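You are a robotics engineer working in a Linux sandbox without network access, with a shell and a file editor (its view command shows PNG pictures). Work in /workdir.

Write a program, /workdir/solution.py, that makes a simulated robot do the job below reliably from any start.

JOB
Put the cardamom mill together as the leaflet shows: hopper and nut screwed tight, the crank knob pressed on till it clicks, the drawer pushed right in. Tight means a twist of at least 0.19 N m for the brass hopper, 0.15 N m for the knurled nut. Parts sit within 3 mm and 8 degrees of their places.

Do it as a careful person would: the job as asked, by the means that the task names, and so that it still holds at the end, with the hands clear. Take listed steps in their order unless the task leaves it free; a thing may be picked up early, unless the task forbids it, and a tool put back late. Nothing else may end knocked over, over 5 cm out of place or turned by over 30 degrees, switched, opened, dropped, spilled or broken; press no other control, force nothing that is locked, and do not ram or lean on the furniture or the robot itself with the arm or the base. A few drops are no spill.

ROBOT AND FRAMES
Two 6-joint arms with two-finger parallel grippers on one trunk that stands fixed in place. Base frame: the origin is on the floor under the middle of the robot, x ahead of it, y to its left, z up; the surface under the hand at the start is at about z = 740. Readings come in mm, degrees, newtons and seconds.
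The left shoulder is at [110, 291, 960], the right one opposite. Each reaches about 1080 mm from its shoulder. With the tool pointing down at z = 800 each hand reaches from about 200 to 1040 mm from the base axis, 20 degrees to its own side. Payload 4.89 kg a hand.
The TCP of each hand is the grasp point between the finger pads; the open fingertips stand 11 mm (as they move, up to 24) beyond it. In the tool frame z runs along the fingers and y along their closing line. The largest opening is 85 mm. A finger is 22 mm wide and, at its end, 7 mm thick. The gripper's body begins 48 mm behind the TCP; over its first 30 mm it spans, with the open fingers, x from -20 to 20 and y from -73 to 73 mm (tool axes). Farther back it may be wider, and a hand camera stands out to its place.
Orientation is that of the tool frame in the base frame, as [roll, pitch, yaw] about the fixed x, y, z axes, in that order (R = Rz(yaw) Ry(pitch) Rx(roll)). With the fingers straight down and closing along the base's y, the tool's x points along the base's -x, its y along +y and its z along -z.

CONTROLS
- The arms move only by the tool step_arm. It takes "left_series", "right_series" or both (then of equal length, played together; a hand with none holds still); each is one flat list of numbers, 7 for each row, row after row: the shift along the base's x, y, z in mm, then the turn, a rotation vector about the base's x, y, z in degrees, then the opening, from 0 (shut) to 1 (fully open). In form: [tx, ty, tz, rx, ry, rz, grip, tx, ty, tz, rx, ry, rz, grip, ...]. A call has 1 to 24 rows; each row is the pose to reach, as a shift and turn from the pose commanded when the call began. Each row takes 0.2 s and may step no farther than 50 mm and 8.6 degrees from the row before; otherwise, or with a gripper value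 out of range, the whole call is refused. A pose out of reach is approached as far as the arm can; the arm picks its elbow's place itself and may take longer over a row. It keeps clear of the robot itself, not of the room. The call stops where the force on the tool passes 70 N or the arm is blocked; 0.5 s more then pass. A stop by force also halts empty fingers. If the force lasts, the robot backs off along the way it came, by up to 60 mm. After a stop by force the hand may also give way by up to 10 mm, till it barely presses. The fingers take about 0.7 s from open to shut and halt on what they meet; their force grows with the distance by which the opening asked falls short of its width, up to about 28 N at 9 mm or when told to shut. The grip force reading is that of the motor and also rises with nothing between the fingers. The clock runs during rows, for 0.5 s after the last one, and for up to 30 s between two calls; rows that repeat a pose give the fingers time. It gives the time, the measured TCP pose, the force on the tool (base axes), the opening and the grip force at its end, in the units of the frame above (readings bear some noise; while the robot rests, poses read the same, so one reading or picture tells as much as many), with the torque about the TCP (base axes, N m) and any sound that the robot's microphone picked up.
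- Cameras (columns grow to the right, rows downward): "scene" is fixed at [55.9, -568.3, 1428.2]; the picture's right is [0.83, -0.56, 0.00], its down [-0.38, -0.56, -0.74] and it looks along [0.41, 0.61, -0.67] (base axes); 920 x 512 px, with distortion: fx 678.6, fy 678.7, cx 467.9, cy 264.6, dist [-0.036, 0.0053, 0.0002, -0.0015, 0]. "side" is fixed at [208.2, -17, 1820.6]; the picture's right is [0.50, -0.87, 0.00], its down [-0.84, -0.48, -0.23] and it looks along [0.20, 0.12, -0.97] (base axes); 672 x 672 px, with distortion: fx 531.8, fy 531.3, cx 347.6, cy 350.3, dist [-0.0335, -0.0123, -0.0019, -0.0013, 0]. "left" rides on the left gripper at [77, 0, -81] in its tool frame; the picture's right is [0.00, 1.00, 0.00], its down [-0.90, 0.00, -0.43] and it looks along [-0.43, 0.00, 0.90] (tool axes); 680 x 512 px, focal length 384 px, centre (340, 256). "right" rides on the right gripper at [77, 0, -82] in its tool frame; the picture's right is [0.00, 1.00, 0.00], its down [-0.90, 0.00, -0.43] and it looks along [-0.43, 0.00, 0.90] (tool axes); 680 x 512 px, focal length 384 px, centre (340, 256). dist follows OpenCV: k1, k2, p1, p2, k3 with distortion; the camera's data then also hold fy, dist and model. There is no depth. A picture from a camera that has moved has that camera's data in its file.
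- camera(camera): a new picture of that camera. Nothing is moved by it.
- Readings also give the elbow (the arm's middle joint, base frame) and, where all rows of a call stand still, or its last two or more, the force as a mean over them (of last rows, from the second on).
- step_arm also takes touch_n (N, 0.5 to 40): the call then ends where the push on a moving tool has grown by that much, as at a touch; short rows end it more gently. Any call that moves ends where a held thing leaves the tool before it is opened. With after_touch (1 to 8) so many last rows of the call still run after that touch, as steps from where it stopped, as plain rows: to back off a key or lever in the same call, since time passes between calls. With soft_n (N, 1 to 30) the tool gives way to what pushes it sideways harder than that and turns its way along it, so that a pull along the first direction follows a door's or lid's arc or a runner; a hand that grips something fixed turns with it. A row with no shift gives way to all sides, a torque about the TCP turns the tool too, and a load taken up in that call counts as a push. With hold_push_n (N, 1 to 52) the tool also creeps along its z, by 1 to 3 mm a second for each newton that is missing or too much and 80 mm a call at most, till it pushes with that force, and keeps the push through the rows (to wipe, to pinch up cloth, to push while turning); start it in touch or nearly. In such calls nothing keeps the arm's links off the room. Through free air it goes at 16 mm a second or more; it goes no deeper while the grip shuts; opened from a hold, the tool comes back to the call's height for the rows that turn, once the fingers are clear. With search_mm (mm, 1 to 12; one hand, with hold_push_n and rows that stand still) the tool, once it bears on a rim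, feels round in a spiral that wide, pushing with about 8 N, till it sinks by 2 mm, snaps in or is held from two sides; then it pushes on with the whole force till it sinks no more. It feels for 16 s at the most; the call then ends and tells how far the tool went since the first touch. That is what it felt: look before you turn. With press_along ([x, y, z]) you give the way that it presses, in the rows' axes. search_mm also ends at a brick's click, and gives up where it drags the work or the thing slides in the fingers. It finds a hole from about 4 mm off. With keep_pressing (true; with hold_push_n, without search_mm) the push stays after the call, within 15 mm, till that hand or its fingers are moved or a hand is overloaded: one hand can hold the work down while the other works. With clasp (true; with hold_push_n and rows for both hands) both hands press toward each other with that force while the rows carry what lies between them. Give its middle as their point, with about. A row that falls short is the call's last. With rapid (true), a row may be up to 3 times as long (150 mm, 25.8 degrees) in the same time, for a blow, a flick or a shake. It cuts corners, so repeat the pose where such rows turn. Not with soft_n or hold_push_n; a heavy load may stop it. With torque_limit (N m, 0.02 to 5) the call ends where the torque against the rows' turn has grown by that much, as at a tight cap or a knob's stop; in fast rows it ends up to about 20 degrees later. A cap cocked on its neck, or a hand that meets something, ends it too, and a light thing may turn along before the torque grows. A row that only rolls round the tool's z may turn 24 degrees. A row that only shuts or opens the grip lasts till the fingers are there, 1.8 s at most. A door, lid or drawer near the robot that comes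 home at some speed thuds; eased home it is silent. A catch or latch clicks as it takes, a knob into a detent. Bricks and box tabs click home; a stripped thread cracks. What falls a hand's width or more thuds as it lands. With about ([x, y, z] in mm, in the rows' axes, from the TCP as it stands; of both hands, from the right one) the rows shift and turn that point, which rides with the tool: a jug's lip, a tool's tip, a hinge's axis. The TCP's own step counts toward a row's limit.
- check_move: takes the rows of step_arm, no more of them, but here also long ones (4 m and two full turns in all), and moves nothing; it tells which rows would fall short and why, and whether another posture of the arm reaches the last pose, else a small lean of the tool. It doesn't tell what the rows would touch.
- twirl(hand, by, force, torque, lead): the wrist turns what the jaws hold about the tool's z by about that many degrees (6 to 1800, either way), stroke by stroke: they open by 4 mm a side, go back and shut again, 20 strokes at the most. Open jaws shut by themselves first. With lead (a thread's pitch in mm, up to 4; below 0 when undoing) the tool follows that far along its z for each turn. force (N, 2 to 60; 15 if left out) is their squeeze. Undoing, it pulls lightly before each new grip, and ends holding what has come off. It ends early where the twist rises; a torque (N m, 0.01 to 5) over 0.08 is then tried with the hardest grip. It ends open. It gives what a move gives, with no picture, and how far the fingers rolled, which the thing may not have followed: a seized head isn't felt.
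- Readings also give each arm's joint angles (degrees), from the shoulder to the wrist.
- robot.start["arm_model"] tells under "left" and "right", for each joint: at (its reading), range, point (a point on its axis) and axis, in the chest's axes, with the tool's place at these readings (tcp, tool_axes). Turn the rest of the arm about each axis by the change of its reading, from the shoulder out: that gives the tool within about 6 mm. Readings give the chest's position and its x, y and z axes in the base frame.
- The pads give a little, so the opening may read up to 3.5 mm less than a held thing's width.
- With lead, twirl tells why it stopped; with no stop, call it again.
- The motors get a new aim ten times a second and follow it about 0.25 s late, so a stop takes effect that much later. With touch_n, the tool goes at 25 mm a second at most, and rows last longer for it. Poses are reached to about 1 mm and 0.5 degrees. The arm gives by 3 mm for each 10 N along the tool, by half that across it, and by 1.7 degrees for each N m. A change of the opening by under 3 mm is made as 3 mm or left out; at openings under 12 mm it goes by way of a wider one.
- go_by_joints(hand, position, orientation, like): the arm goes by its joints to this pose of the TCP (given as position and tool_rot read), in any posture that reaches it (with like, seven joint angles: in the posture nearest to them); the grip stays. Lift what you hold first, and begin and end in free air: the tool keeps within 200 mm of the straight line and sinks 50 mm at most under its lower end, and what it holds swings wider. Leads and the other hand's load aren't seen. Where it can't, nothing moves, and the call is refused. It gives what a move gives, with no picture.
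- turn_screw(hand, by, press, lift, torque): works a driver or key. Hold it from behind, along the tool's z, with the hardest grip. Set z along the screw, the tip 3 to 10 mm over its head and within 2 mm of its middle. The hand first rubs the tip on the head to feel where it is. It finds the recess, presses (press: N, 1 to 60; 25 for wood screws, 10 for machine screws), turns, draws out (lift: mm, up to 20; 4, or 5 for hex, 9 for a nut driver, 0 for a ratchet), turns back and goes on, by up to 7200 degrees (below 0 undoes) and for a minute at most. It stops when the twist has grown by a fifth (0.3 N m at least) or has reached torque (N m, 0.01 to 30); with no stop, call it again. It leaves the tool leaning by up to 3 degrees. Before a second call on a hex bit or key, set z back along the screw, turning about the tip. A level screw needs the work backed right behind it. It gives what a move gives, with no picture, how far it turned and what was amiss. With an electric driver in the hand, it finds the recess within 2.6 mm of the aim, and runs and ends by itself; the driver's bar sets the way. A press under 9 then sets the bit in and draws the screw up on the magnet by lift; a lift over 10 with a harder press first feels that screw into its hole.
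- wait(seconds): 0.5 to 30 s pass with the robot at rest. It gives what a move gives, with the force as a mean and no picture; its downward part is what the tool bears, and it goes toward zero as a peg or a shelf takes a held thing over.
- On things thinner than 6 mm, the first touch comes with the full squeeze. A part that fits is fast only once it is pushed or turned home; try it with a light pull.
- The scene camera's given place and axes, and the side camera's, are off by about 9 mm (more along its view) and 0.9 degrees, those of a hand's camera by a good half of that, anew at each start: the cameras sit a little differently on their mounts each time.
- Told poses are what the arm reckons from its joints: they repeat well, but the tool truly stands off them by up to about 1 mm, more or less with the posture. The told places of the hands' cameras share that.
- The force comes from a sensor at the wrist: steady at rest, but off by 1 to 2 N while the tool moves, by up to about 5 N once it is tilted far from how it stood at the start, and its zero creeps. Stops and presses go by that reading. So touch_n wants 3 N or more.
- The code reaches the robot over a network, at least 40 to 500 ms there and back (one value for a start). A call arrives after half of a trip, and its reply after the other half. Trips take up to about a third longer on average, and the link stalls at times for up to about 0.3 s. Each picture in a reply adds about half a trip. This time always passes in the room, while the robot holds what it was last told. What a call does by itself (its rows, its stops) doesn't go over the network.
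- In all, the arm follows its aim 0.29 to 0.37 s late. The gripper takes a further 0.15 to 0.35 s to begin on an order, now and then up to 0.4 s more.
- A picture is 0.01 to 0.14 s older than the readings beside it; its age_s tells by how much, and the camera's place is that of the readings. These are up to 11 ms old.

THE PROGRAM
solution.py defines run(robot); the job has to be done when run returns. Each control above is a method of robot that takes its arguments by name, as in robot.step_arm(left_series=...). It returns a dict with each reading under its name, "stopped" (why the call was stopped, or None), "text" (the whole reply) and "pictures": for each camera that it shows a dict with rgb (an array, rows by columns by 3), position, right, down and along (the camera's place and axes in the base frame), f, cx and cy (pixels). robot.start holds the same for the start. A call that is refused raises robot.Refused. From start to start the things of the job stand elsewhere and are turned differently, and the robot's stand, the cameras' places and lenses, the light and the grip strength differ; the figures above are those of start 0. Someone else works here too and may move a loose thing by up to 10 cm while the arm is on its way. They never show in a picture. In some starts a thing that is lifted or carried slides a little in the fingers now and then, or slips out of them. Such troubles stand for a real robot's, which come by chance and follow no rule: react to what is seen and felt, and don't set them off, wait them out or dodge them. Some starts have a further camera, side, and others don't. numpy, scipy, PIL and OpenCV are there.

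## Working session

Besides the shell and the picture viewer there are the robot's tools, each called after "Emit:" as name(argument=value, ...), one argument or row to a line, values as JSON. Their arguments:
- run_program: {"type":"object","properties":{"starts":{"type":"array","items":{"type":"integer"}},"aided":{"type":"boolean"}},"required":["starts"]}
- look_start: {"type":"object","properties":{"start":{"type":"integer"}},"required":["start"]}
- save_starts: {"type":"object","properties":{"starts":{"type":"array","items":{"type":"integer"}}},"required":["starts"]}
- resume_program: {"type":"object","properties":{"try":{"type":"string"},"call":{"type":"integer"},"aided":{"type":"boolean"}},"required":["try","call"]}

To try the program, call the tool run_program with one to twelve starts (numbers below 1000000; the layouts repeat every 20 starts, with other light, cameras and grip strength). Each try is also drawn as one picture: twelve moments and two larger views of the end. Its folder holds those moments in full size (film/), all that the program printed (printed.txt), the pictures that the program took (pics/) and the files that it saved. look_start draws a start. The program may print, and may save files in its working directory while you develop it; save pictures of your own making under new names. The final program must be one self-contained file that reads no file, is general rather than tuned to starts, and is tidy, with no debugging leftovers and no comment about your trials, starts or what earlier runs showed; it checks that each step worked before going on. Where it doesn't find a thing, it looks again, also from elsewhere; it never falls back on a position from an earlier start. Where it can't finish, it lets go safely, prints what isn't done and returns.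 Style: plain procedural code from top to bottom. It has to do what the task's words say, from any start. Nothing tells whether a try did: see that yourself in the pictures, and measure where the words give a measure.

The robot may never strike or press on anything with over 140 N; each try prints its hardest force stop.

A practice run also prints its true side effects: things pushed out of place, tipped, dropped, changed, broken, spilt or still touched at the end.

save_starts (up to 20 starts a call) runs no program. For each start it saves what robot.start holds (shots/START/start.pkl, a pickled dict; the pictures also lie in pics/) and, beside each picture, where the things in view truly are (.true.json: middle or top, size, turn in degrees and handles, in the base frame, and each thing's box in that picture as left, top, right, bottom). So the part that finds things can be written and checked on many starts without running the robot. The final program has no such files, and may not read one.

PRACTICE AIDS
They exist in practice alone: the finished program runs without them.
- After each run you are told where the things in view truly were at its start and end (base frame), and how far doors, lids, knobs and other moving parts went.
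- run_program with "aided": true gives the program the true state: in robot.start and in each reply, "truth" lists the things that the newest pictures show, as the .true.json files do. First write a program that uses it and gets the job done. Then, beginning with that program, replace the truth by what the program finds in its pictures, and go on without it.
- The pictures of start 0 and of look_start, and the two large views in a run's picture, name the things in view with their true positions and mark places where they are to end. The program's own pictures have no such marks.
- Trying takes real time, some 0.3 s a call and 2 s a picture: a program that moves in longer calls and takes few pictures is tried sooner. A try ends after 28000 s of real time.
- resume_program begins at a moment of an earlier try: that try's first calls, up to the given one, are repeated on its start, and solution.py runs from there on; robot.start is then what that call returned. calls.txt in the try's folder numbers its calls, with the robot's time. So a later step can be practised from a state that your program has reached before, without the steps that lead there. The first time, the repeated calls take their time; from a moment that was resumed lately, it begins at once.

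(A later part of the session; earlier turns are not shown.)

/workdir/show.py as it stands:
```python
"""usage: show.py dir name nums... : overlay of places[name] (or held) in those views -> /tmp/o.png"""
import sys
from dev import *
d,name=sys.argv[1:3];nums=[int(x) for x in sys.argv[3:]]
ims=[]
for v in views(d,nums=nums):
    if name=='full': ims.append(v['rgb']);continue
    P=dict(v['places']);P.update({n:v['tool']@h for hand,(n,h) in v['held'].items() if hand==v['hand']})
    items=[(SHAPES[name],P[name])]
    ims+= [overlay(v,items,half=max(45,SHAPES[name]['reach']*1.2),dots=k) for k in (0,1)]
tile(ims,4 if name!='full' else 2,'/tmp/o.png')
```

Emit:
run_program(
  starts=[160,162,163,164,168,170,173,175,177,179],
)

```text
start 160: the program ran to its end; ended at 966 s after 446 calls; force stops 0; side effects: none; picture: runs/034_start160/film.png
truly, at the start (base frame, mm): mill cabinet middle [482.0, 92.0, 783.0], turned -84.0 degrees; mill shaft middle [515.0, -83.0, 815.0], turned -90.0 degrees; cone burr middle [578.0, -221.0, 753.0], turned -50.0 degrees; ring burr middle [544.0, 286.0, 761.0], turned -132.0 degrees; bearing ring middle [438.0, 275.0, 757.0], turned -95.0 degrees; hopper lid middle [304.0, 429.0, 755.0], turned -54.0 degrees; crank arm middle [368.0, -220.0, 760.0], turned 47.0 degrees; thick washer middle [365.0, -83.0, 760.0], turned -90.0 degrees; mill drawer middle [268.0, 311.0, 767.0], turned 116.0 degrees; brass hopper middle [508.0, 477.0, 769.0], turned -60.0 degrees; knurled nut middle [429.0, -100.0, 757.0], turned 13.0 degrees; crank knob middle [440.0, -167.0, 767.0], turned 90.0 degrees; leaflet middle [721.0, 98.0, 873.0], turned -83.0 degrees; draining board middle [405.0, -125.0, 753.0], turned -90.0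 degrees; bamboo board middle [405.0, 335.0, 745.0], turned -90.0 degrees
truly, at the end (base frame, mm): mill cabinet middle [485.0, 92.0, 783.0], turned -92.0 degrees; mill shaft middle [484.0, 91.0, 861.0], turned 170.0 degrees; cone burr middle [484.0, 92.0, 829.0], turned 178.0 degrees; ring burr middle [485.0, 92.0, 827.0], turned 88.0 degrees; bearing ring middle [484.0, 92.0, 875.0], turned -93.0 degrees; hopper lid middle [484.0, 92.0, 887.0], turned 5.0 degrees; crank arm middle [483.0, 56.0, 911.0], turned -92.0 degrees; thick washer middle [485.0, 90.0, 914.0], turned 122.0 degrees; mill drawer middle [469.0, 92.0, 771.0], turned -92.0 degrees; brass hopper middle [485.0, 92.0, 845.0], turned -33.0 degrees; knurled nut middle [485.0, 90.0, 923.0], turned -119.0 degrees; crank knob middle [482.0, 20.0, 922.0], turned 178.0 degrees
The mill is put together.

start 162: the program ran to its end; ended at 1135 s after 511 calls; force stops 0; side effects: none; picture: runs/034_start162/film.png
truly, at the start (base frame, mm): mill cabinet middle [535.0, 23.0, 783.0], turned 10.0 degrees; mill shaft middle [550.0, -148.0, 815.0], turned -93.0 degrees; cone burr middle [416.0, -297.0, 751.0], turned 172.0 degrees; ring burr middle [556.0, 267.0, 761.0], turned -165.0 degrees; bearing ring middle [404.0, 233.0, 757.0], turned -78.0 degrees; hopper lid middle [407.0, 431.0, 745.0], turned -5.0 degrees; crank arm middle [614.0, -249.0, 757.0], turned -51.0 degrees; thick washer middle [400.0, -140.0, 760.0], turned -93.0 degrees; mill drawer middle [326.0, 363.0, 767.0], turned 1.0 degrees; brass hopper middle [565.0, 396.0, 776.0], turned -20.0 degrees; knurled nut middle [452.0, -144.0, 757.0], turned -137.0 degrees; crank knob middle [471.0, -228.0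, 767.0], turned 87.0 degrees; bamboo board middle [455.0, 285.0, 745.0], turned -90.0 degrees; leaflet middle [787.0, 45.0, 873.0], turned -89.0 degrees; draining board middle [438.0, -184.0, 753.0], turned -93.0 degrees
truly, at the end (base frame, mm): mill cabinet middle [535.0, 24.0, 783.0], turned 1.0 degrees; mill shaft middle [536.0, 24.0, 861.0], turned 174.0 degrees; cone burr middle [535.0, 24.0, 829.0], turned -178.0 degrees; ring burr middle [535.0, 24.0, 827.0], turned -177.0 degrees; bearing ring middle [536.0, 24.0, 875.0], turned 2.0 degrees; hopper lid middle [536.0, 23.0, 887.0], turned 2.0 degrees; crank arm middle [571.0, 25.0, 911.0], turned 2.0 degrees; thick washer middle [537.0, 24.0, 914.0], turned -154.0 degrees; mill drawer middle [535.0, 9.0, 771.0], turned 1.0 degrees; brass hopper middle [535.0, 24.0, 845.0], turned 9.0 degrees; knurled nut middle [537.0, 24.0, 923.0], turned -161.0 degrees; crank knob middle [607.0, 26.0, 922.0], turned -51.0 degrees
ring burr: the ring burr isn't on its seat
The mill is put together.

start 163: the program ran to its end; ended at 1083 s after 473 calls; force stops 0; side effects: none; picture: runs/034_start163/film.png
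truly, at the start (base frame, mm): mill cabinet middle [677.0, -21.0, 783.0], turned 67.0 degrees; mill shaft middle [715.0, -183.0, 815.0], turned -90.0 degrees; cone burr middle [705.0, -352.0, 753.0], turned 105.0 degrees; ring burr middle [714.0, 188.0, 761.0], turned -88.0 degrees; bearing ring middle [641.0, 213.0, 757.0], turned 7.0 degrees; hopper lid middle [607.0, 314.0, 755.0], turned -13.0 degrees; crank arm middle [515.0, -324.0, 752.0], turned 1.0 degrees; thick washer middle [565.0, -183.0, 760.0], turned -90.0 degrees; mill drawer middle [487.0, 222.0, 767.0], turned 151.0 degrees; brass hopper middle [712.0, 281.0, 779.0], turned 92.0 degrees; knurled nut middle [566.0, -251.0, 757.0], turned -50.0 degrees; crank knob middle [643.0, -321.0, 758.0], turned -86.0 degrees; draining board middle [605.0, -225.0, 753.0], turned -90.0 degrees; bamboo board middle [608.0, 233.0, 745.0], turned -88.0 degrees
truly, at the end (base frame, mm): mill cabinet middle [641.0, -5.0, 783.0], turned 46.0 degrees; mill shaft middle [641.0, -5.0, 861.0], turned 39.0 degrees; cone burr middle [641.0, -5.0, 829.0], turned 107.0 degrees; ring burr middle [640.0, -5.0, 827.0], turned -134.0 degrees; bearing ring middle [641.0, -5.0, 875.0], turned 47.0 degrees; hopper lid middle [642.0, -5.0, 887.0], turned -46.0 degrees; crank arm middle [665.0, 20.0, 911.0], turned 46.0 degrees; thick washer middle [641.0, -4.0, 914.0], turned -88.0 degrees; mill drawer middle [651.0, -16.0, 771.0], turned 46.0 degrees; brass hopper middle [641.0, -5.0, 845.0], turned 137.0 degrees; knurled nut middle [642.0, -5.0, 923.0], turned -42.0 degrees; crank knob middle [690.0, 46.0, 922.0], turned 176.0 degrees
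The mill is put together.

start 164: the program ran to its end; ended at 1255 s after 499 calls; force stops 0; side effects: none; picture: runs/034_start164/film.png
truly, at the start (base frame, mm): mill cabinet middle [493.0, -4.0, 783.0], turned -161.0 degrees; mill shaft middle [515.0, -183.0, 815.0], turned -90.0 degrees; cone burr middle [366.0, -332.0, 753.0], turned 6.0 degrees; ring burr middle [562.0, 168.0, 759.0], turned -155.0 degrees; bearing ring middle [442.0, 183.0, 757.0], turned -59.0 degrees; hopper lid middle [383.0, 308.0, 755.0], turned 110.0 degrees; crank arm middle [312.0, -286.0, 762.0], turned -106.0 degrees; thick washer middle [365.0, -183.0, 760.0], turned -90.0 degrees; mill drawer middle [267.0, 148.0, 767.0], turned -94.0 degrees; brass hopper middle [519.0, 258.0, 779.0], turned 83.0 degrees; knurled nut middle [434.0, -215.0, 757.0], turned -172.0 degrees; crank knob middle [476.0, -323.0, 757.0], turned -85.0 degrees; leaflet middle [742.0, -5.0, 873.0], turned -96.0 degrees; draining board middle [405.0, -225.0, 753.0], turned -90.0 degrees; bamboo board middle [410.0, 225.0, 745.0], turned -97.0 degrees
truly, at the end (base frame, mm): mill cabinet middle [493.0, -4.0, 783.0], turned -169.0 degrees; mill shaft middle [492.0, -4.0, 861.0], turned -176.0 degrees; cone burr middle [492.0, -4.0, 829.0], turned 118.0 degrees; ring burr middle [492.0, -3.0, 827.0], turned -170.0 degrees; bearing ring middle [492.0, -4.0, 875.0], turned 17.0 degrees; hopper lid middle [492.0, -4.0, 887.0], turned 145.0 degrees; crank arm middle [458.0, -11.0, 911.0], turned -169.0 degrees; thick washer middle [491.0, -4.0, 914.0], turned 38.0 degrees; mill drawer middle [490.0, 11.0, 771.0], turned -169.0 degrees; brass hopper middle [493.0, -4.0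, 845.0], turned 148.0 degrees; knurled nut middle [491.0, -4.0, 923.0], turned -32.0 degrees; crank knob middle [422.0, -18.0, 922.0], turned -20.0 degrees
hopper: the hopper isn't where it was
The mill is put together.

start 168: the program ran to its end; ended at 1198 s after 540 calls; force stops 0; side effects: none; picture: runs/034_start168/film.png
truly, at the start (base frame, mm): mill cabinet middle [522.0, 62.0, 783.0], turned -6.0 degrees; mill shaft middle [515.0, -83.0, 815.0], turned -90.0 degrees; cone burr middle [473.0, -246.0, 753.0], turned -47.0 degrees; ring burr middle [563.0, 456.0, 751.0], turned -167.0 degrees; bearing ring middle [273.0, 345.0, 757.0], turned -97.0 degrees; hopper lid middle [465.0, 505.0, 745.0], turned -48.0 degrees; crank arm middle [556.0, -224.0, 752.0], turned 0.0 degrees; thick washer middle [365.0, -83.0, 760.0], turned -90.0 degrees; mill drawer middle [305.0, 231.0, 766.0], turned -161.0 degrees; brass hopper middle [510.0, 380.0, 779.0], turned 90.0 degrees; knurled nut middle [403.0, -155.0, 757.0], turned 10.0 degrees; crank knob middle [395.0, -244.0, 753.0], turned 140.0 degrees; leaflet middle [742.0, 45.0, 873.0], turned -95.0 degrees; bamboo board middle [405.0, 335.0, 745.0], turned -90.0 degrees; draining board middle [405.0, -125.0, 753.0], turned -90.0 degrees
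truly, at the end (base frame, mm): mill cabinet middle [524.0, 83.0, 783.0], turned -29.0 degrees; mill shaft middle [525.0, 83.0, 861.0], turned -126.0 degrees; cone burr middle [524.0, 83.0, 829.0], turned -118.0 degrees; ring burr middle [525.0, 83.0, 827.0], turned 151.0 degrees; bearing ring middle [525.0, 83.0, 875.0], turned 155.0 degrees; hopper lid middle [525.0, 83.0, 887.0], turned -5.0 degrees; crank arm middle [555.0, 66.0, 911.0], turned -29.0 degrees; thick washer middle [526.0, 83.0, 914.0], turned 176.0 degrees; mill drawer middle [516.0, 70.0, 771.0], turned -29.0 degrees; brass hopper middle [524.0, 83.0, 845.0], turned 127.0 degrees; knurled nut middle [526.0, 82.0, 923.0], turned -51.0 degrees; crank knob middle [587.0, 48.0, 922.0], turned 123.0 degrees
crank: the crank slipped out
The mill is put together.

start 170: the program ran to its end; ended at 1000 s after 445 calls; force stops 0; side effects: none; picture: runs/034_start170/film.png
truly, at the start (base frame, mm): mill cabinet middle [515.0, 33.0, 783.0], turned 3.0 degrees; mill shaft middle [531.0, -140.0, 815.0], turned -93.0 degrees; cone burr middle [349.0, -272.0, 758.0], turned -28.0 degrees; ring burr middle [590.0, 362.0, 751.0], turned -83.0 degrees; bearing ring middle [437.0, 219.0, 757.0], turned -20.0 degrees; hopper lid middle [410.0, 453.0, 745.0], turned 29.0 degrees; crank arm middle [560.0, -277.0, 752.0], turned 15.0 degrees; thick washer middle [381.0, -133.0, 760.0], turned -93.0 degrees; mill drawer middle [275.0, 222.0, 767.0], turned -166.0 degrees; brass hopper middle [482.0, 308.0, 779.0], turned -165.0 degrees; knurled nut middle [427.0, -173.0, 757.0], turned 173.0 degrees; crank knob middle [439.0, -331.0, 753.0], turned 110.0 degrees; leaflet middle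 [754.0, 69.0, 873.0], turned -83.0 degrees; draining board middle [419.0, -177.0, 753.0], turned -93.0 degrees; bamboo board middle [405.0, 285.0, 745.0], turned -90.0 degrees
truly, at the end (base frame, mm): mill cabinet middle [515.0, 33.0, 783.0], turned -7.0 degrees; mill shaft middle [516.0, 33.0, 861.0], turned 166.0 degrees; cone burr middle [515.0, 33.0, 829.0], turned 54.0 degrees; ring burr middle [515.0, 33.0, 827.0], turned -6.0 degrees; bearing ring middle [516.0, 34.0, 875.0], turned -8.0 degrees; hopper lid middle [516.0, 34.0, 887.0], turned 55.0 degrees; crank arm middle [551.0, 30.0, 911.0], turned -7.0 degrees; thick washer middle [517.0, 34.0, 914.0], turned -152.0 degrees; mill drawer middle [513.0, 18.0, 771.0], turned -8.0 degrees; brass hopper middle [515.0, 33.0, 845.0], turned -110.0 degrees; knurled nut middle [517.0, 34.0, 923.0], turned 156.0 degrees; crank knob middle [587.0, 25.0, 922.0], turned 40.0 degrees
The mill is put together.

start 173: the program ran to its end; ended at 1069 s after 476 calls; force stops 0; side effects: none; picture: runs/034_start173/film.png
truly, at the start (base frame, mm): mill cabinet middle [618.0, 28.0, 783.0], turned -170.0 degrees; mill shaft middle [615.0, -133.0, 815.0], turned -90.0 degrees; cone burr middle [499.0, -280.0, 753.0], turned -16.0 degrees; ring burr middle [666.0, 228.0, 757.0], turned 115.0 degrees; bearing ring middle [540.0, 262.0, 757.0], turned 15.0 degrees; hopper lid middle [494.0, 345.0, 755.0], turned 171.0 degrees; crank arm middle [386.0, -263.0, 762.0], turned -33.0 degrees; thick washer middle [465.0, -133.0, 760.0], turned -90.0 degrees; mill drawer middle [391.0, 285.0, 767.0], turned -166.0 degrees; brass hopper middle [576.0, 376.0, 776.0], turned -77.0 degrees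; knurled nut middle [541.0, -167.0, 757.0], turned -107.0 degrees; crank knob middle [549.0, -230.0, 763.0], turned -92.0 degrees; bamboo board middle [506.0, 270.0, 745.0], turned -93.0 degrees; draining board middle [505.0, -175.0, 753.0], turned -90.0 degrees; leaflet middle [838.0, 138.0, 873.0], turned -88.0 degrees
truly, at the end (base frame, mm): mill cabinet middle [617.0, 27.0, 783.0], turned -178.0 degrees; mill shaft middle [617.0, 27.0, 861.0], turned 175.0 degrees; cone burr middle [617.0, 27.0, 829.0], turned 107.0 degrees; ring burr middle [617.0, 27.0, 827.0], turned -178.0 degrees; bearing ring middle [617.0, 27.0, 875.0], turned 3.0 degrees; hopper lid middle [617.0, 27.0, 887.0], turned -146.0 degrees; crank arm middle [582.0, 26.0, 911.0], turned -178.0 degrees; thick washer middle [617.0, 27.0, 914.0], turned 41.0 degrees; mill drawer middle [617.0, 43.0, 771.0], turned -178.0 degrees; brass hopper middle [617.0, 27.0, 845.0], turned -57.0 degrees; knurled nut middle [616.0, 27.0, 923.0], turned 44.0 degrees; crank knob middle [546.0, 25.0, 923.0], turned -22.0 degrees
hopper: the hopper isn't where it was
The mill is put together.

start 175: the program ran to its end; ended at 1318 s after 671 calls; force stops 0; side effects: none; picture: runs/034_start175/film.png
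truly, at the start (base frame, mm): mill cabinet middle [504.0, 84.0, 783.0], turned -129.0 degrees; mill shaft middle [568.0, -92.0, 815.0], turned -89.0 degrees; cone burr middle [598.0, -201.0, 763.0], turned 90.0 degrees; ring burr middle [549.0, 340.0, 761.0], turned 73.0 degrees; bearing ring middle [397.0, 265.0, 757.0], turned 92.0 degrees; hopper lid middle [466.0, 436.0, 753.0], turned -151.0 degrees; crank arm middle [349.0, -177.0, 770.0], turned 102.0 degrees; thick washer middle [418.0, -95.0, 760.0], turned -89.0 degrees; mill drawer middle [320.0, 420.0, 767.0], turned -145.0 degrees; brass hopper middle [566.0, 476.0, 769.0], turned 144.0 degrees; knurled nut middle [493.0, -94.0, 757.0], turned 91.0 degrees; crank knob middle [495.0, -178.0, 767.0], turned 91.0 degrees; bamboo board middle [455.0, 335.0, 745.0], turned -90.0 degrees; draining board middle [459.0, -136.0, 753.0], turned -89.0 degrees; leaflet middle [798.0, 63.0, 873.0], turned -97.0 degrees
truly, at the end (base frame, mm): mill cabinet middle [499.0, 117.0, 783.0], turned -146.0 degrees; mill shaft middle [494.0, -45.0, 776.0], turned 38.0 degrees; cone burr middle [500.0, 119.0, 829.0], turned 125.0 degrees; ring burr middle [500.0, 118.0, 827.0], turned 34.0 degrees; bearing ring middle [500.0, -29.0, 770.0], turned -34.0 degrees; hopper lid middle [503.0, -17.0, 767.0], turned 159.0 degrees; crank arm middle [541.0, -10.0, 753.0], turned -26.0 degrees; thick washer middle [512.0, 8.0, 757.0], turned 150.0 degrees; mill drawer middle [320.0, 420.0, 767.0], turned -145.0 degrees; brass hopper middle [499.0, 117.0, 845.0], turned 166.0 degrees; knurled nut middle [514.0, 17.0, 755.0], turned -34.0 degrees; crank knob middle [495.0, -178.0, 767.0], turned 91.0 degrees
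nut: the right arm was held up
nut: the nut slipped out
nut: the nut isn't where it was
nut: the nut isn't found
nut: the nut isn't found
nut: the nut isn't where it was
nut: the nut isn't where it was
nut: the nut isn't found
nut: the nut isn't where it was
nut: the nut isn't where it was
nut: the nut isn't found
nut: the nut isn't where it was
Not done: nut, knob, crank's direction, drawer, last check of the crank

start 177: the program ran to its end; ended at 1340 s after 648 calls; force stops 0; side effects: none; picture: runs/034_start177/film.png
truly, at the start (base frame, mm): mill cabinet middle [488.0, -53.0, 783.0], turned -104.0 degrees; mill shaft middle [505.0, -245.0, 815.0], turned -91.0 degrees; cone burr middle [578.0, -332.0, 753.0], turned -116.0 degrees; ring burr middle [566.0, 147.0, 757.0], turned -97.0 degrees; bearing ring middle [425.0, 137.0, 757.0], turned -90.0 degrees; hopper lid middle [414.0, 300.0, 751.0], turned -60.0 degrees; crank arm middle [486.0, -413.0, 752.0], turned -21.0 degrees; thick washer middle [355.0, -242.0, 760.0], turned -91.0 degrees; mill drawer middle [280.0, 189.0, 767.0], turned 47.0 degrees; brass hopper middle [515.0, 311.0, 774.0], turned 164.0 degrees; knurled nut middle [403.0, -272.0, 757.0], turned -162.0 degrees; crank knob middle [364.0, -338.0, 763.0], turned -20.0 degrees; leaflet middle [754.0, -78.0, 873.0], turned -81.0 degrees; draining board middle [394.0, -285.0, 753.0], turned -91.0 degrees; bamboo board middle [405.0, 185.0, 745.0], turned -90.0 degrees
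truly, at the end (base frame, mm): mill cabinet middle [488.0, -52.0, 783.0], turned -105.0 degrees; mill shaft middle [488.0, -53.0, 861.0], turned 158.0 degrees; cone burr middle [488.0, -52.0, 829.0], turned 90.0 degrees; ring burr middle [488.0, -52.0, 827.0], turned -103.0 degrees; bearing ring middle [488.0, -52.0, 875.0], turned -105.0 degrees; hopper lid middle [488.0, -52.0, 887.0], turned -112.0 degrees; crank arm middle [480.0, -87.0, 911.0], turned -105.0 degrees; thick washer middle [489.0, -54.0, 914.0], turned 83.0 degrees; mill drawer middle [473.0, -49.0, 771.0], turned -105.0 degrees; brass hopper middle [488.0, -52.0, 845.0], turned 118.0 degrees; knurled nut middle [488.0, -54.0, 923.0], turned 61.0 degrees; crank knob middle [470.0, -122.0, 922.0], turned -140.0 degrees
hopper: the hopper slipped out
bearing ring: the bearing ring isn't where it was
crank: the crank slipped out
crank: the crank slipped out
The mill is put together.

start 179: the program ran to its end; ended at 1436 s after 673 calls; force stops 0; side effects: none; picture: runs/034_start179/film.png
truly, at the start (base frame, mm): mill cabinet middle [759.0, -30.0, 783.0], turned 9.0 degrees; mill shaft middle [843.0, -188.0, 815.0], turned -93.0 degrees; cone burr middle [802.0, -361.0, 753.0], turned -112.0 degrees; ring burr middle [830.0, 194.0, 761.0], turned 113.0 degrees; bearing ring middle [543.0, 140.0, 755.0], turned 155.0 degrees; hopper lid middle [686.0, 389.0, 745.0], turned 94.0 degrees; crank arm middle [619.0, -361.0, 752.0], turned -22.0 degrees; thick washer middle [693.0, -181.0, 760.0], turned -93.0 degrees; mill drawer middle [662.0, 195.0, 767.0], turned -106.0 degrees; brass hopper middle [810.0, 308.0, 779.0], turned -44.0 degrees; knurled nut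 middle [738.0, -172.0, 757.0], turned -73.0 degrees; crank knob middle [800.0, -301.0, 763.0], turned -95.0 degrees; draining board middle [731.0, -225.0, 753.0], turned -93.0 degrees; bamboo board middle [695.0, 232.0, 745.0], turned -92.0 degrees
truly, at the end (base frame, mm): mill cabinet middle [764.0, 3.0, 783.0], turned -6.0 degrees; mill shaft middle [766.0, 3.0, 861.0], turned -104.0 degrees; cone burr middle [765.0, 3.0, 829.0], turned 139.0 degrees; ring burr middle [765.0, 2.0, 827.0], turned 175.0 degrees; bearing ring middle [765.0, 3.0, 875.0], turned 173.0 degrees; hopper lid middle [765.0, 3.0, 887.0], turned 111.0 degrees; crank arm middle [800.0, 0.0, 911.0], turned -6.0 degrees; thick washer middle [767.0, 4.0, 914.0], turned -158.0 degrees; mill drawer middle [753.0, -94.0, 766.0], turned -5.0 degrees; brass hopper middle [764.0, 3.0, 845.0], turned 14.0 degrees; knurled nut middle [767.0, 3.0, 923.0], turned -126.0 degrees; crank knob middle [836.0, -4.0, 922.0], turned 98.0 degrees
crank: the crank slipped out
crank: the crank slipped out
drawer: the cabinet isn't where it was
last check of the crank: neither hand has room
last check of the crank: neither hand has room
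last check of the crank: neither hand has room
last check of the crank: neither hand has room
last check of the crank: neither hand has room
last check of the crank: neither hand has room
last check of the crank: neither hand has room
last check of the crank: neither hand has room
last check of the crank: neither hand has room
last check of the crank: neither hand has room
The mill is put together.
```

```bash
cd /workdir; grep -n "" runs/034_start175/log.txt | sed -n '/== washer pick/,+60p' | head -75 | cut -c1-330
```

```text
147:[476 v56 c132] == washer pick cpu 88
148:[484 v58 c134] flips washer [0.69]
149:[484 v58 c134] close washer [418.2  -95.58 757.46] yaw 3.0 tilt [0.64 2.74] 0.72 unlike 0.8
150:[484 v58 c134] route washer right True pick [418.22 -95.49 779.91   0.    -0.    -8.08] place [503.73  85.09 932.66   0.    -0.     7.8 ] 0.0
151:[489 v59 c136] close washer [418.2  -95.41 757.72] yaw 3.3 tilt [0.44 0.74] 0.64 unlike 2.2
152:[494 v59 c138] gripped washer 20.5 off [ 0.3  -0.24  0.07] F [1.4 0.6 0.2]
153:[496 v59 c139] == washer put cpu 90
154:[500 v60 c140] held washer | [-0.01 -0.39  0.02] [0.04 1.26 0.03] 0.79 | [ 0.16 -0.41 -0.2 ] [0.08 1.7  0.21] 0.79
155:[500 v60 c140] cabinet [503.83  84.55 738.81] yaw -144.3 tilt [ 0.01 -0.04] 0.82 moved [0.29 0.62 0.01]
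156:[500 v60 c140] shaft tip [ -1.54  -1.3  185.5 ] -170.6 0.56
157:[505 v60 c142] peck washer [0. 0. 0.] 3 z 176.5 goal 176.3 F [1.5 0.9 0.3] lat [0.12 0.55]
158:[506 v60 c143] == washer inspect cpu 91
159:[512 v62 c146] cabinet [503.8   84.91 738.92] yaw -144.4 tilt [ 0.01 -0.05] 0.70 moved [-0.19 -0.31  0.1 ]
160:[512 v62 c146] inspect washer [ -1.21  -1.48 172.84] yaw 174.0 tilt [-2.01 -1.49] far 1.4 score 0.67
161:[512 v62 c146] == nut pick cpu 92
162:[518 v64 c148] flips nut [0.65 0.33]
163:[518 v64 c148] close nut [492.76 -93.7  749.9 ] yaw -3.8 tilt [1.66 0.43] 0.68 unlike 0.8
164:[518 v64 c148] route nut right True pick [492.97 -93.64 777.05   0.    -0.     3.54] place [503.84  84.76 941.57   0.    -0.    82.83] 0.0
165:[522 v65 c150] close nut [492.8  -93.59 750.14] yaw -5.5 tilt [0.75 0.18] 0.65 unlike 1.4
166:[527 v65 c152] gripped nut 24.1 off [0.41 0.05 0.39] F [1.5 0.9 0.2]
167:[528 v65 c153] == nut put cpu 94
168:[534 v66 c154] held nut | [0.24 0.01 0.19] [-0.08  1.1   0.02] 0.66 | [-0.6  -0.04  1.28] [-0.02  0.69  0.06] 0.68
169:[534 v66 c154] cabinet [503.62  85.08 738.96] yaw -144.3 tilt [ 0.01 -0.05] 0.78 moved [ 0.05 -0.25  0.04]
170:[534 v66 c154] shaft tip [ -1.35  -1.67 185.49] -171.2 0.52
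171:[538 v66 c156] peck nut [0. 0. 0.] 3 z 186.6 goal 181.8 F [1.  0.7 0.6] lat [ 0.54 -0.34]
172:[539 v66 c157] peck nut [ 0.54 -0.34  0.  ] 6 z 186.5 goal 181.8 F [0.9 0.4 0.9] lat [-0.1 -0.1]
173:[542 v66 c159] peck nut [1. 0. 0.] 3 z 186.3 goal 181.8 F [1.1 0.8 0.5] lat [ 0.14 -0.14]
174:[544 v66 c160] peck nut [ 1.14 -0.14  0.  ] 6 z 186.2 goal 181.8 F [1.2 1.  0.8] lat [-0.1  0.4]
175:[547 v66 c162] peck nut [-1.  0.  0.] 3 z 186.5 goal 181.8 F [2.1 0.4 0.3] lat [ 0.14 -0.14]
176:[548 v66 c163] peck nut [-0.86 -0.14  0.  ] 6 z 186.4 goal 181.8 F [1.8 1.  0.9] lat [-0.4 -0.2]
177:[551 v66 c165] peck nut [0. 1. 0.] 3 z 186.2 goal 181.8 F [ 1.9  0.1 -1.8] lat [-0.66 -0.34]
178:[552 v66 c166] peck nut [-0.66  0.66  0.  ] 6 z 186.1 goal 181.8 F [ 1.1 -0.7 -1.5] lat [0.3 0. ]
179:[556 v66 c168] peck nut [ 0. -1.  0.] 3 z 186.3 goal 181.8 F [ 1.   1.8 -1.7] lat [0.54 0.46]
180:[557 v66 c169] peck nut [ 0.54 -0.54  0.  ] 6 z 186.2 goal 181.8 F [ 1.1  1.3 -1.4] lat [-0.3 -0.1]
181:[560 v66 c171] peck nut [1. 1. 0.] 3 z 186.2 goal 181.8 F [1.2 0.6 0.6] lat [ 0.04 -0.24]
182:[562 v66 c172] peck nut [1.04 0.76 0.  ] 6 z 186.2 goal 181.8 F [1.3 0.3 0.6] lat [0.2 0.1]
183:[565 v66 c174] peck nut [-1. -1.  0.] 3 z 186.4 goal 181.8 F [ 1.5  1.2 -1.2] lat [-0.06 -0.04]
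184:[566 v66 c175] peck nut [-1.06 -1.04  0.  ] 6 z 186.0 goal 181.8 F [ 2.4  1.5 -1.2] lat [0.7 0.2]
185:[569 v66 c177] peck nut [ 1. -1.  0.] 3 z 186.1 goal 181.8 F [ 1.   1.6 -1.6] lat [-0.16 -0.64]
186:[570 v66 c178] peck nut [ 0.84 -1.64  0.  ] 6 z 186.2 goal 181.8 F [ 1.2  1.3 -1.1] lat [0.  0.1]
187:[573 v66 c180] peck nut [-1.  1.  0.] 3 z 187.6 goal 181.8 F [ 1.7 -0.1 -1.7] lat [ 0.24 -0.24]
188:[575 v66 c181] peck nut [-0.76  0.76  0.  ] 6 z 186.1 goal 181.8 F [ 1.4  0.2 -1.6] lat [ 0.2 -0.2]
189:[576 v66 c182] peck nut [-0.56  0.56  0.  ] 6 z 185.9 goal 181.8 F [ 1.2  0.2 -1.6] lat [-0.1  0.1]
190:[579 v66 c184] peck nut [0. 0. 0.] 3 z 186.4 goal 181.8 F [ 0.9  0.6 -1.7] lat [-0.36  0.16]
191:[581 v66 c185] peck nut [-0.36  0.16  0.  ] 6 z 186.3 goal 181.8 F [1.1 1.1 1.4] lat [0.2 0.3]
192:[586 v67 c188] held nut | [-0.41 -0.15 -0.01] [ 0.33  2.29 -0.14] 0.46 | [ 6.03 -0.25 -6.94] [ 1.36  7.86 -4.09] 0.70
193:[586 v67 c188] cabinet [499.25  89.6  738.98] yaw -146.4 tilt [ 0.01 -0.05] 0.56 moved [ 0.91 -6.22  0.01]
194:[586 v67 c188] shaft tip [ -0.89  -2.53 185.47] -173.4 0.23
195:[591 v67 c190] TROUBLE nut the right arm was held up
196:[594 v67 c191]    call step_arm stopped in row 13 (right hand): the held thing left the tool; the commanded pose is now the measured one ['heard: thud']
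197:[594 v67 c191] TROUBLE nut the nut slipped out
198:[599 v67 c192] == survey cpu 97
199:[646 v79 c208] still draining board 0.58 0.1
200:[646 v79 c208] still bamboo board 0.62 0.2
201:[646 v79 c208] still cabinet 0.21 0.4
202:[646 v79 c208] still drawer 0.61 0.3
203:[646 v79 c208] still knob 0.78 0.4
204:[646 v79 c208] flips cabinet [1.05 1.07]
205:[646 v79 c208] search cabinet [499.84 118.63 739.33] yaw 34.5 tilt [-0.28 -0.15] 0.61 before 0.18 [0.27 0.14 0.11 0.07 0.06] [ 0.33 -0.15 -0.63]
206:[646 v79 c208] flips nut [0.3  0.13]
207:[646 v79 c208] flips nut [0.39 0.26]
```

```bash
cd /workdir && grep -n "" runs/034_start179/log.txt | sed -n '/== knob pick/,$p' | head -120 | cut -c1-250
```

```text
225:[972 v99 c227] == knob pick cpu 136
226:[986 v101 c230] flips knob [0.72 0.29]
227:[986 v101 c230] close knob [ 793.64 -318.33  760.49] yaw 124.9 tilt [ 0.93 56.6 ] 0.75 unlike 0.5
228:[986 v101 c230] route knob right True pick [ 794.2  -284.3   780.66  -31.07    0.51   77.73] place [765.47  31.67 940.41  20.03 -45.81   0.16] 0.0
229:[992 v102 c232] close knob [ 793.6  -318.31  760.54] yaw 125.5 tilt [ 1.29 56.65] 0.81 unlike 0.5
230:[998 v102 c234] gripped knob 27.6 off [-0.31 -0.42 -0.19] F [ 0.5  0.5 -0.2]
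231:[1000 v102 c235] == knob put cpu 138
232:[1007 v103 c237] held knob | [ 0.17 -0.29 -0.16] [0.03 0.2  0.25] 0.84 | [ 0.1  -0.28 -0.22] [ 0.1  -0.5   0.56] 0.86
233:[1007 v103 c237] kept/swept | [ 13.64  70.94 182.72] 0.56 | [ 15.8   72.   180.72] 0.57
234:[1007 v103 c237] crank [ -1.14   2.32 159.79] yaw 77.7 tilt [-0.48  0.58] heading 72.6 0.56
235:[1013 v103 c239] peck knob [0. 0. 0.] 3 z 166.7 goal 168.9 F [ 1.3  0.8 -3.3] lat [-0.14 -0.1 ]
236:[1015 v103 c240] == knob press cpu 138
237:[1034 v103 c247]    call step_arm None ['heard: snap']
238:[1034 v103 c247] pressed [ 0.5 -0.7  8.9]
239:[1035 v103 c248] == knob inspect cpu 139
240:[1042 v105 c251] cabinet [760.87 -29.63 738.87] yaw -4.9 tilt [-0.02  0.  ] 0.68 moved [0.85 1.62 0.05]
241:[1042 v105 c251] kept/swept | [ 13.63  70.77 183.24] 0.64 | [ 14.06  70.68 182.32] 0.62
242:[1042 v105 c251] crank [ -0.28   1.93 160.44] yaw 78.5 tilt [-0.2   0.62] heading 73.6 0.64
243:[1042 v105 c251] inspect knob [ 13.54  70.76 166.47] yaw 78.9 tilt [0.65 1.2 ] far 1.2 score 0.80
244:[1042 v105 c251] == crank turn cpu 140
245:[1048 v107 c253] cabinet [760.73 -29.64 738.89] yaw -4.9 tilt [-0.02 -0.  ] 0.71 moved [-0.14 -0.02  0.02]
246:[1048 v107 c253] kept/swept | [ 13.86  70.77 183.16] 0.71 | [ 14.23  70.72 182.16] 0.70
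247:[1048 v107 c253] crank [ -0.32   1.95 160.46] yaw 78.4 tilt [0.22 0.62] heading 73.5 0.71
248:[1048 v107 c253] crank off by -79.2 [-56.51  70.48]
249:[1053 v108 c255] cabinet [760.39 -29.38 738.9 ] yaw -4.9 tilt [-0.03  0.  ] 0.80 moved [-0.36  0.23  0.01]
250:[1058 v108 c257] grip on mill left 26.0 [-0.49 -0.11 -0.05] [ 0.8 -1.2  0.8]
251:[1078 v110 c263] cabinet [760.12 -30.9  738.86] yaw -5.2 tilt [-0.03  0.  ] 0.77 moved [-0.15 -1.54 -0.05]
252:[1078 v110 c263] kept/swept | [ 70.48  -1.05 183.5 ] 0.66 | [ 70.58  -0.88 183.14] 0.65
253:[1078 v110 c263] crank [  0.48   0.4  160.05] yaw -1.1 tilt [ 0.04 -0.22] heading -6.3 0.66
254:[1078 v110 c263] crank off by 0.8 [ 0.06 -1.01]
255:[1078 v110 c263] == drawer pick cpu 143
256:[1086 v112 c265] flips drawer [1.04 0.72 0.49 0.49]
257:[1086 v112 c265] close drawer [671.15 191.88 748.79] yaw -106.5 tilt [-0.29  0.13] 0.58 unlike 0.8
258:[1086 v112 c265] route drawer right True pick [642.99 200.23 779.09  -2.96  -9.88 -56.21] place [ 752.72 -111.76  783.32    9.96   -0.94   73.87] 0.0
259:[1090 v113 c267] close drawer [671.07 191.75 748.93] yaw -106.5 tilt [-0.34  0.05] 0.64 unlike 0.8
260:[1096 v113 c269] gripped drawer 56.0 off [ 0.09  0.43 -0.1 ] F [ 1.3  0.1 -1.4]
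261:[1098 v113 c270] == drawer put cpu 144
262:[1105 v114 c272] held drawer | [ 1.43  0.08 -0.24] [ 0.19 -0.69  0.78] 0.21 | [ 6.88  0.56 10.13] [ 0.   11.49  0.12] 0.34
263:[1105 v114 c272] cabinet [760.29 -29.56 739.11] yaw -5.8 tilt [-0.03  0.01] 0.43 moved [0.05 1.36 0.25]
264:[1112 v114 c275] slide [  1.16 -86.71  11.95] F [ 2.   1.5 -1.4]
265:[1118 v114 c278] slide [  0.89 -69.03  13.46] F [ 1.4 -0.4 -2.1]
266:[1125 v114 c281] slide [ -1.08 -67.09  13.46] F [ 1.5 -0.6 -2.6]
267:[1133 v114 c284] slide [  0.63 -56.52  14.91] F [ 1.7 -0.9 -2. ]
268:[1135 v114 c285] == drawer push cpu 145
269:[1146 v114 c289] pushed [  -0.45 -110.82   25.13] [ 1.7 -0.5 -0.9]
270:[1149 v114 c291] == drawer inspect cpu 145
271:[1156 v116 c294] cabinet [761.19 -25.83 738.94] yaw -6.2 tilt [-0.02  0.01] 0.32 moved [ 0.52  3.8  -0.17]
272:[1156 v116 c294] TROUBLE drawer the cabinet isn't where it was
273:[1164 v116 c295] == survey cpu 148
274:[1215 v128 c311] still draining board 0.55 0.4
275:[1215 v128 c311] still bamboo board 0.63 0.6
276:[1215 v128 c311] still cabinet 0.31 1.0
277:[1215 v128 c311] flips cabinet [0.8  0.89]
278:[1215 v128 c311] search cabinet [765.42   2.8  740.67] yaw -5.9 tilt [-0.17  0.14] 0.47 before 0.18 [0.16 0.12 0.04 0.03 0.02] [ 0.35 -0.22 -0.78]
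279:[1215 v128 c311] == drawer push cpu 157
280:[1242 v128 c316] pushed [ -0.42 -72.42  24.46] [ 1.4 -0.4 -1.7]
281:[1245 v128 c318] == drawer inspect cpu 157
282:[1252 v130 c321] cabinet [764.43   2.32 739.2 ] yaw -6.2 tilt [ 0.   -0.01] 0.53 moved [-0.93 -0.58 -0.8 ]
283:[1252 v130 c321] inspect drawer [ -0.2  -54.98  12.5 ] yaw 0.7 tilt [-2.18 -0.82] far 49.3 score 0.31
284:[1252 v130 c321] == drawer push cpu 161
285:[1263 v130 c324] pushed [   0.61 -130.73   34.3 ] [ 1.2  0.2 -0.9]
286:[1266 v130 c326] == drawer inspect cpu 161
287:[1274 v132 c329] cabinet [764.48   2.21 739.05] yaw -6.1 tilt [ 0.   -0.01] 0.57 moved [ 0.06 -0.11 -0.15]
288:[1274 v132 c329] inspect drawer [ 0.02 -6.03 12.  ] yaw -0.0 tilt [-1.05  0.3 ] far 0.3 score 0.34
289:[1274 v132 c329] == crank turn cpu 162
290:[1281 v134 c331] cabinet [764.68   1.97 738.98] yaw -6.2 tilt [-0.   -0.02] 0.71 moved [ 0.23 -0.21 -0.07]
291:[1281 v134 c331] kept/swept | [ 72.42  -0.58 183.13] 0.62 | [ 72.93  -0.31 181.68] 0.63
292:[1281 v134 c331] crank [  2.39   0.56 159.76] yaw -0.9 tilt [ 0.1 -0.2] heading -7.1 0.62
293:[1281 v134 c331] crank off by 0.4 [ 2.31 -0.55]
294:[1281 v134 c331] TROUBLE last check of the crank neither hand has room
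295:[1287 v134 c332] == crank turn cpu 163
296:[1294 v136 c334] cabinet [764.81   1.84 738.97] yaw -6.2 tilt [-0.   -0.02] 0.70 moved [ 0.14 -0.12 -0.01]
297:[1294 v136 c334] kept/swept | [ 72.66  -0.56 182.99] 0.63 | [ 72.97  -0.3  181.71] 0.63
298:[1294 v136 c334] crank [  2.6    0.55 159.71] yaw -0.8 tilt [ 0.18 -0.21] heading -7.1 0.63
299:[1294 v136 c334] crank off by 0.4 [ 2.28 -0.56]
300:[1294 v136 c334] TROUBLE last check of the crank neither hand has room
301:[1300 v136 c335] == crank turn cpu 164
302:[1307 v138 c337] cabinet [764.61   1.97 738.97] yaw -6.2 tilt [-0.   -0.02] 0.69 moved [-0.22  0.11  0.  ]
303:[1307 v138 c337] kept/swept | [ 72.63  -0.74 183.14] 0.62 | [ 72.97  -0.5  181.84] 0.61
304:[1307 v138 c337] crank [  2.53   0.45 159.97] yaw -0.9 tilt [ 0.27 -0.26] heading -7.1 0.62
305:[1307 v138 c337] crank off by 0.5 [ 1.98 -0.69]
306:[1307 v138 c337] TROUBLE last check of the crank neither hand has room
307:[1312 v138 c338] == crank turn cpu 165
308:[1319 v140 c340] cabinet [764.89   1.93 738.93] yaw -6.2 tilt [-0.01 -0.02] 0.70 moved [ 0.29 -0.02 -0.04]
309:[1319 v140 c340] kept/swept | [ 72.56  -0.53 182.88] 0.64 | [ 72.72  -0.26 181.86] 0.64
310:[1319 v140 c340] crank [  2.44   0.64 159.77] yaw -0.9 tilt [ 0.32 -0.24] heading -7.0 0.64
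311:[1319 v140 c340] crank off by 0.4 [ 2.14 -0.48]
312:[1319 v140 c340] TROUBLE last check of the crank neither hand has room
313:[1325 v140 c341] == crank turn cpu 166
314:[1332 v142 c343] cabinet [764.9    2.04 738.9 ] yaw -6.2 tilt [-0.01 -0.02] 0.66 moved [-0.01  0.11 -0.03]
315:[1332 v142 c343] kept/swept | [ 72.65  -0.6  182.83] 0.62 | [ 72.87  -0.32 181.81] 0.61
316:[1332 v142 c343] crank [  2.49   0.61 159.85] yaw -0.9 tilt [ 0.42 -0.26] heading -7.1 0.62
317:[1332 v142 c343] crank off by 0.4 [ 2.34 -0.53]
318:[1332 v142 c343] TROUBLE last check of the crank neither hand has room
319:[1338 v142 c344] == crank turn cpu 167
320:[1344 v144 c346] cabinet [764.8    2.03 738.87] yaw -6.2 tilt [-0.01 -0.02] 0.71 moved [-0.09 -0.02 -0.03]
321:[1344 v144 c346] kept/swept | [ 72.63  -0.72 182.84] 0.63 | [ 73.03  -0.45 181.72] 0.62
322:[1344 v144 c346] crank [  2.45   0.57 159.93] yaw -1.0 tilt [ 0.48 -0.24] heading -7.1 0.63
323:[1344 v144 c346] crank off by 0.5 [ 2.29 -0.62]
324:[1344 v144 c346] TROUBLE last check of the crank neither hand has room
325:[1350 v144 c347] == crank turn cpu 169
326:[1358 v146 c349] cabinet [764.94   2.06 738.81] yaw -6.1 tilt [-0.01 -0.02] 0.69 moved [ 0.14  0.05 -0.06]
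327:[1358 v146 c349] kept/swept | [ 72.88  -0.48 182.13] 0.65 | [ 73.06  -0.24 181.46] 0.65
328:[1358 v146 c349] crank [  2.65   0.62 159.36] yaw -0.8 tilt [ 0.59 -0.21] heading -7.0 0.65
329:[1358 v146 c349] crank off by 0.4 [ 2.71 -0.53]
330:[1358 v146 c349] TROUBLE last check of the crank neither hand has room
331:[1363 v146 c350] == crank turn cpu 170
332:[1370 v148 c352] cabinet [764.63   1.95 738.81] yaw -6.2 tilt [-0.01 -0.02] 0.70 moved [-0.3  -0.14 -0.  ]
333:[1370 v148 c352] kept/swept | [ 72.91  -0.58 182.55] 0.64 | [ 73.07  -0.32 181.75] 0.63
334:[1370 v148 c352] crank [  2.66   0.67 159.84] yaw -0.9 tilt [ 0.64 -0.27] heading -7.1 0.64
335:[1370 v148 c352] crank off by 0.4 [ 2.32 -0.51]
336:[1370 v148 c352] TROUBLE last check of the crank neither hand has room
337:[1376 v148 c353] == crank turn cpu 171
338:[1383 v150 c355] cabinet [764.79   1.95 738.79] yaw -6.2 tilt [-0.02 -0.02] 0.70 moved [ 0.16  0.02 -0.02]
339:[1383 v150 c355] kept/swept | [ 72.79  -0.67 182.67] 0.63 | [ 72.98  -0.39 181.8 ] 0.62
340:[1383 v150 c355] crank [  2.53   0.6  160.01] yaw -0.9 tilt [ 0.67 -0.36] heading -7.1 0.63
341:[1383 v150 c355] crank off by 0.4 [ 2.03 -0.53]
342:[1383 v150 c355] TROUBLE last check of the crank neither hand has room
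343:[1388 v150 c356] == crank turn cpu 172
344:[1396 v152 c358] cabinet [764.7    1.99 738.76] yaw -6.2 tilt [-0.02 -0.02] 0.67 moved [-0.1   0.03 -0.02]
```

```bash
cd /workdir && python3 show.py runs/034_start175 full 66 67 && cp /tmp/o.png /tmp/o1.png; grep -h "peck nut" runs/03[234]_start*/log.txt | grep -v 034_start175 | cut -c1-110 | head -60
```

```text
[623 v80 c171] peck nut [0. 0. 0.] 3 z 181.6 goal 181.8 F [-0.1 -0.4  1.1] lat [-0.05  0.43]
[539 v66 c156] peck nut [0. 0. 0.] 3 z 181.8 goal 181.8 F [-0.8 -0.2  0.7] lat [ 0.37 -0.45]
[844 v84 c286] peck nut [0. 0. 0.] 3 z 182.2 goal 181.8 F [-1.   0.7  0.1] lat [-0.42 -0.55]
[547 v66 c154] peck nut [0. 0. 0.] 3 z 182.7 goal 181.8 F [ 0.8 -0.6  0.8] lat [-0.21  0.42]
[631 v69 c166] peck nut [0. 0. 0.] 3 z 182.7 goal 181.8 F [0.2 1.  0.9] lat [0.35 0.27]
[557 v66 c152] peck nut [0. 0. 0.] 3 z 181.9 goal 181.8 F [-1.5  0.2  1.8] lat [0.01 0.13]
[610 v69 c165] peck nut [0. 0. 0.] 3 z 182.0 goal 181.8 F [0.4 0.  0.2] lat [-0.32 -0.09]
[591 v69 c176] peck nut [0. 0. 0.] 3 z 182.6 goal 181.8 F [-0.1 -0.4  0.7] lat [ 1.14 -0.52]
[713 v84 c188] peck nut [0. 0. 0.] 3 z 182.4 goal 181.8 F [0.3 0.  0.2] lat [ 0.33 -0.27]
[627 v66 c196] peck nut [0. 0. 0.] 3 z 182.3 goal 181.8 F [0.  0.2 0.2] lat [0.14 0.2 ]
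[713 v81 c175] peck nut [0. 0. 0.] 3 z 182.4 goal 181.8 F [-1.2  0.4  0.7] lat [0.01 0.38]
[506 v66 c154] peck nut [0. 0. 0.] 3 z 182.2 goal 181.8 F [-0.3  0.4  0.9] lat [ 0.03 -0.12]
[734 v84 c188] peck nut [0. 0. 0.] 3 z 182.4 goal 181.8 F [ 0.2 -0.1  1.2] lat [-0.24  0.53]
[640 v66 c158] peck nut [0. 0. 0.] 3 z 182.4 goal 181.8 F [-0.8 -0.9  1.2] lat [-0.24 -0.57]
[540 v66 c163] peck nut [0. 0. 0.] 3 z 182.6 goal 181.8 F [0.3 0.  0.4] lat [-0.07 -0.1 ]
[548 v66 c159] peck nut [0. 0. 0.] 3 z 182.3 goal 181.8 F [0.2 0.4 1.2] lat [-0.03  0.27]
[753 v75 c232] peck nut [0. 0. 0.] 3 z 182.7 goal 181.8 F [-0.1 -0.6  0.1] lat [0.09 0.29]
[616 v69 c166] peck nut [0. 0. 0.] 3 z 182.2 goal 181.8 F [-0.8  1.3  1.4] lat [-0.13 -0.16]
[739 v81 c176] peck nut [0. 0. 0.] 3 z 182.4 goal 181.8 F [-0.1 -0.2  0. ] lat [ 0.15 -0.23]
[795 v90 c218] peck nut [0. 0. 0.] 3 z 182.4 goal 181.8 F [-0.1 -0.1  0.7] lat [-0.79 -0.21]
[577 v66 c155] peck nut [0. 0. 0.] 3 z 182.1 goal 181.8 F [0.1 0.6 0.8] lat [ 0.75 -0.38]
[655 v81 c175] peck nut [0. 0. 0.] 3 z 182.4 goal 181.8 F [ 0.2  0.  -0.1] lat [-0.1   0.53]
[538 v66 c156] peck nut [0. 0. 0.] 3 z 186.6 goal 181.8 F [1.  0.7 0.6] lat [ 0.54 -0.34]
[539 v66 c157] peck nut [ 0.54 -0.34  0.  ] 6 z 186.5 goal 181.8 F [0.9 0.4 0.9] lat [-0.1 -0.1]
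[542 v66 c159] peck nut [1. 0. 0.] 3 z 186.3 goal 181.8 F [1.1 0.8 0.5] lat [ 0.14 -0.14]
[544 v66 c160] peck nut [ 1.14 -0.14  0.  ] 6 z 186.2 goal 181.8 F [1.2 1.  0.8] lat [-0.1  0.4]
[547 v66 c162] peck nut [-1.  0.  0.] 3 z 186.5 goal 181.8 F [2.1 0.4 0.3] lat [ 0.14 -0.14]
[548 v66 c163] peck nut [-0.86 -0.14  0.  ] 6 z 186.4 goal 181.8 F [1.8 1.  0.9] lat [-0.4 -0.2]
[551 v66 c165] peck nut [0. 1. 0.] 3 z 186.2 goal 181.8 F [ 1.9  0.1 -1.8] lat [-0.66 -0.34]
[552 v66 c166] peck nut [-0.66  0.66  0.  ] 6 z 186.1 goal 181.8 F [ 1.1 -0.7 -1.5] lat [0.3 0. ]
[556 v66 c168] peck nut [ 0. -1.  0.] 3 z 186.3 goal 181.8 F [ 1.   1.8 -1.7] lat [0.54 0.46]
[557 v66 c169] peck nut [ 0.54 -0.54  0.  ] 6 z 186.2 goal 181.8 F [ 1.1  1.3 -1.4] lat [-0.3 -0.1]
[560 v66 c171] peck nut [1. 1. 0.] 3 z 186.2 goal 181.8 F [1.2 0.6 0.6] lat [ 0.04 -0.24]
[562 v66 c172] peck nut [1.04 0.76 0.  ] 6 z 186.2 goal 181.8 F [1.3 0.3 0.6] lat [0.2 0.1]
[565 v66 c174] peck nut [-1. -1.  0.] 3 z 186.4 goal 181.8 F [ 1.5  1.2 -1.2] lat [-0.06 -0.04]
[566 v66 c175] peck nut [-1.06 -1.04  0.  ] 6 z 186.0 goal 181.8 F [ 2.4  1.5 -1.2] lat [0.7 0.2]
[569 v66 c177] peck nut [ 1. -1.  0.] 3 z 186.1 goal 181.8 F [ 1.   1.6 -1.6] lat [-0.16 -0.64]
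[570 v66 c178] peck nut [ 0.84 -1.64  0.  ] 6 z 186.2 goal 181.8 F [ 1.2  1.3 -1.1] lat [0.  0.1]
[573 v66 c180] peck nut [-1.  1.  0.] 3 z 187.6 goal 181.8 F [ 1.7 -0.1 -1.7] lat [ 0.24 -0.24]
[575 v66 c181] peck nut [-0.76  0.76  0.  ] 6 z 186.1 goal 181.8 F [ 1.4  0.2 -1.6] lat [ 0.2 -0.2]
[576 v66 c182] peck nut [-0.56  0.56  0.  ] 6 z 185.9 goal 181.8 F [ 1.2  0.2 -1.6] lat [-0.1  0.1]
[579 v66 c184] peck nut [0. 0. 0.] 3 z 186.4 goal 181.8 F [ 0.9  0.6 -1.7] lat [-0.36  0.16]
[581 v66 c185] peck nut [-0.36  0.16  0.  ] 6 z 186.3 goal 181.8 F [1.1 1.1 1.4] lat [0.2 0.3]
[950 v129 c277] peck nut [0. 0. 0.] 3 z 182.0 goal 181.8 F [0.3 0.1 0.9] lat [ 0.47 -0.34]
[775 v96 c210] peck nut [0. 0. 0.] 3 z 181.9 goal 181.8 F [ 0.9 -0.4  0.4] lat [-0.32  0.07]
```

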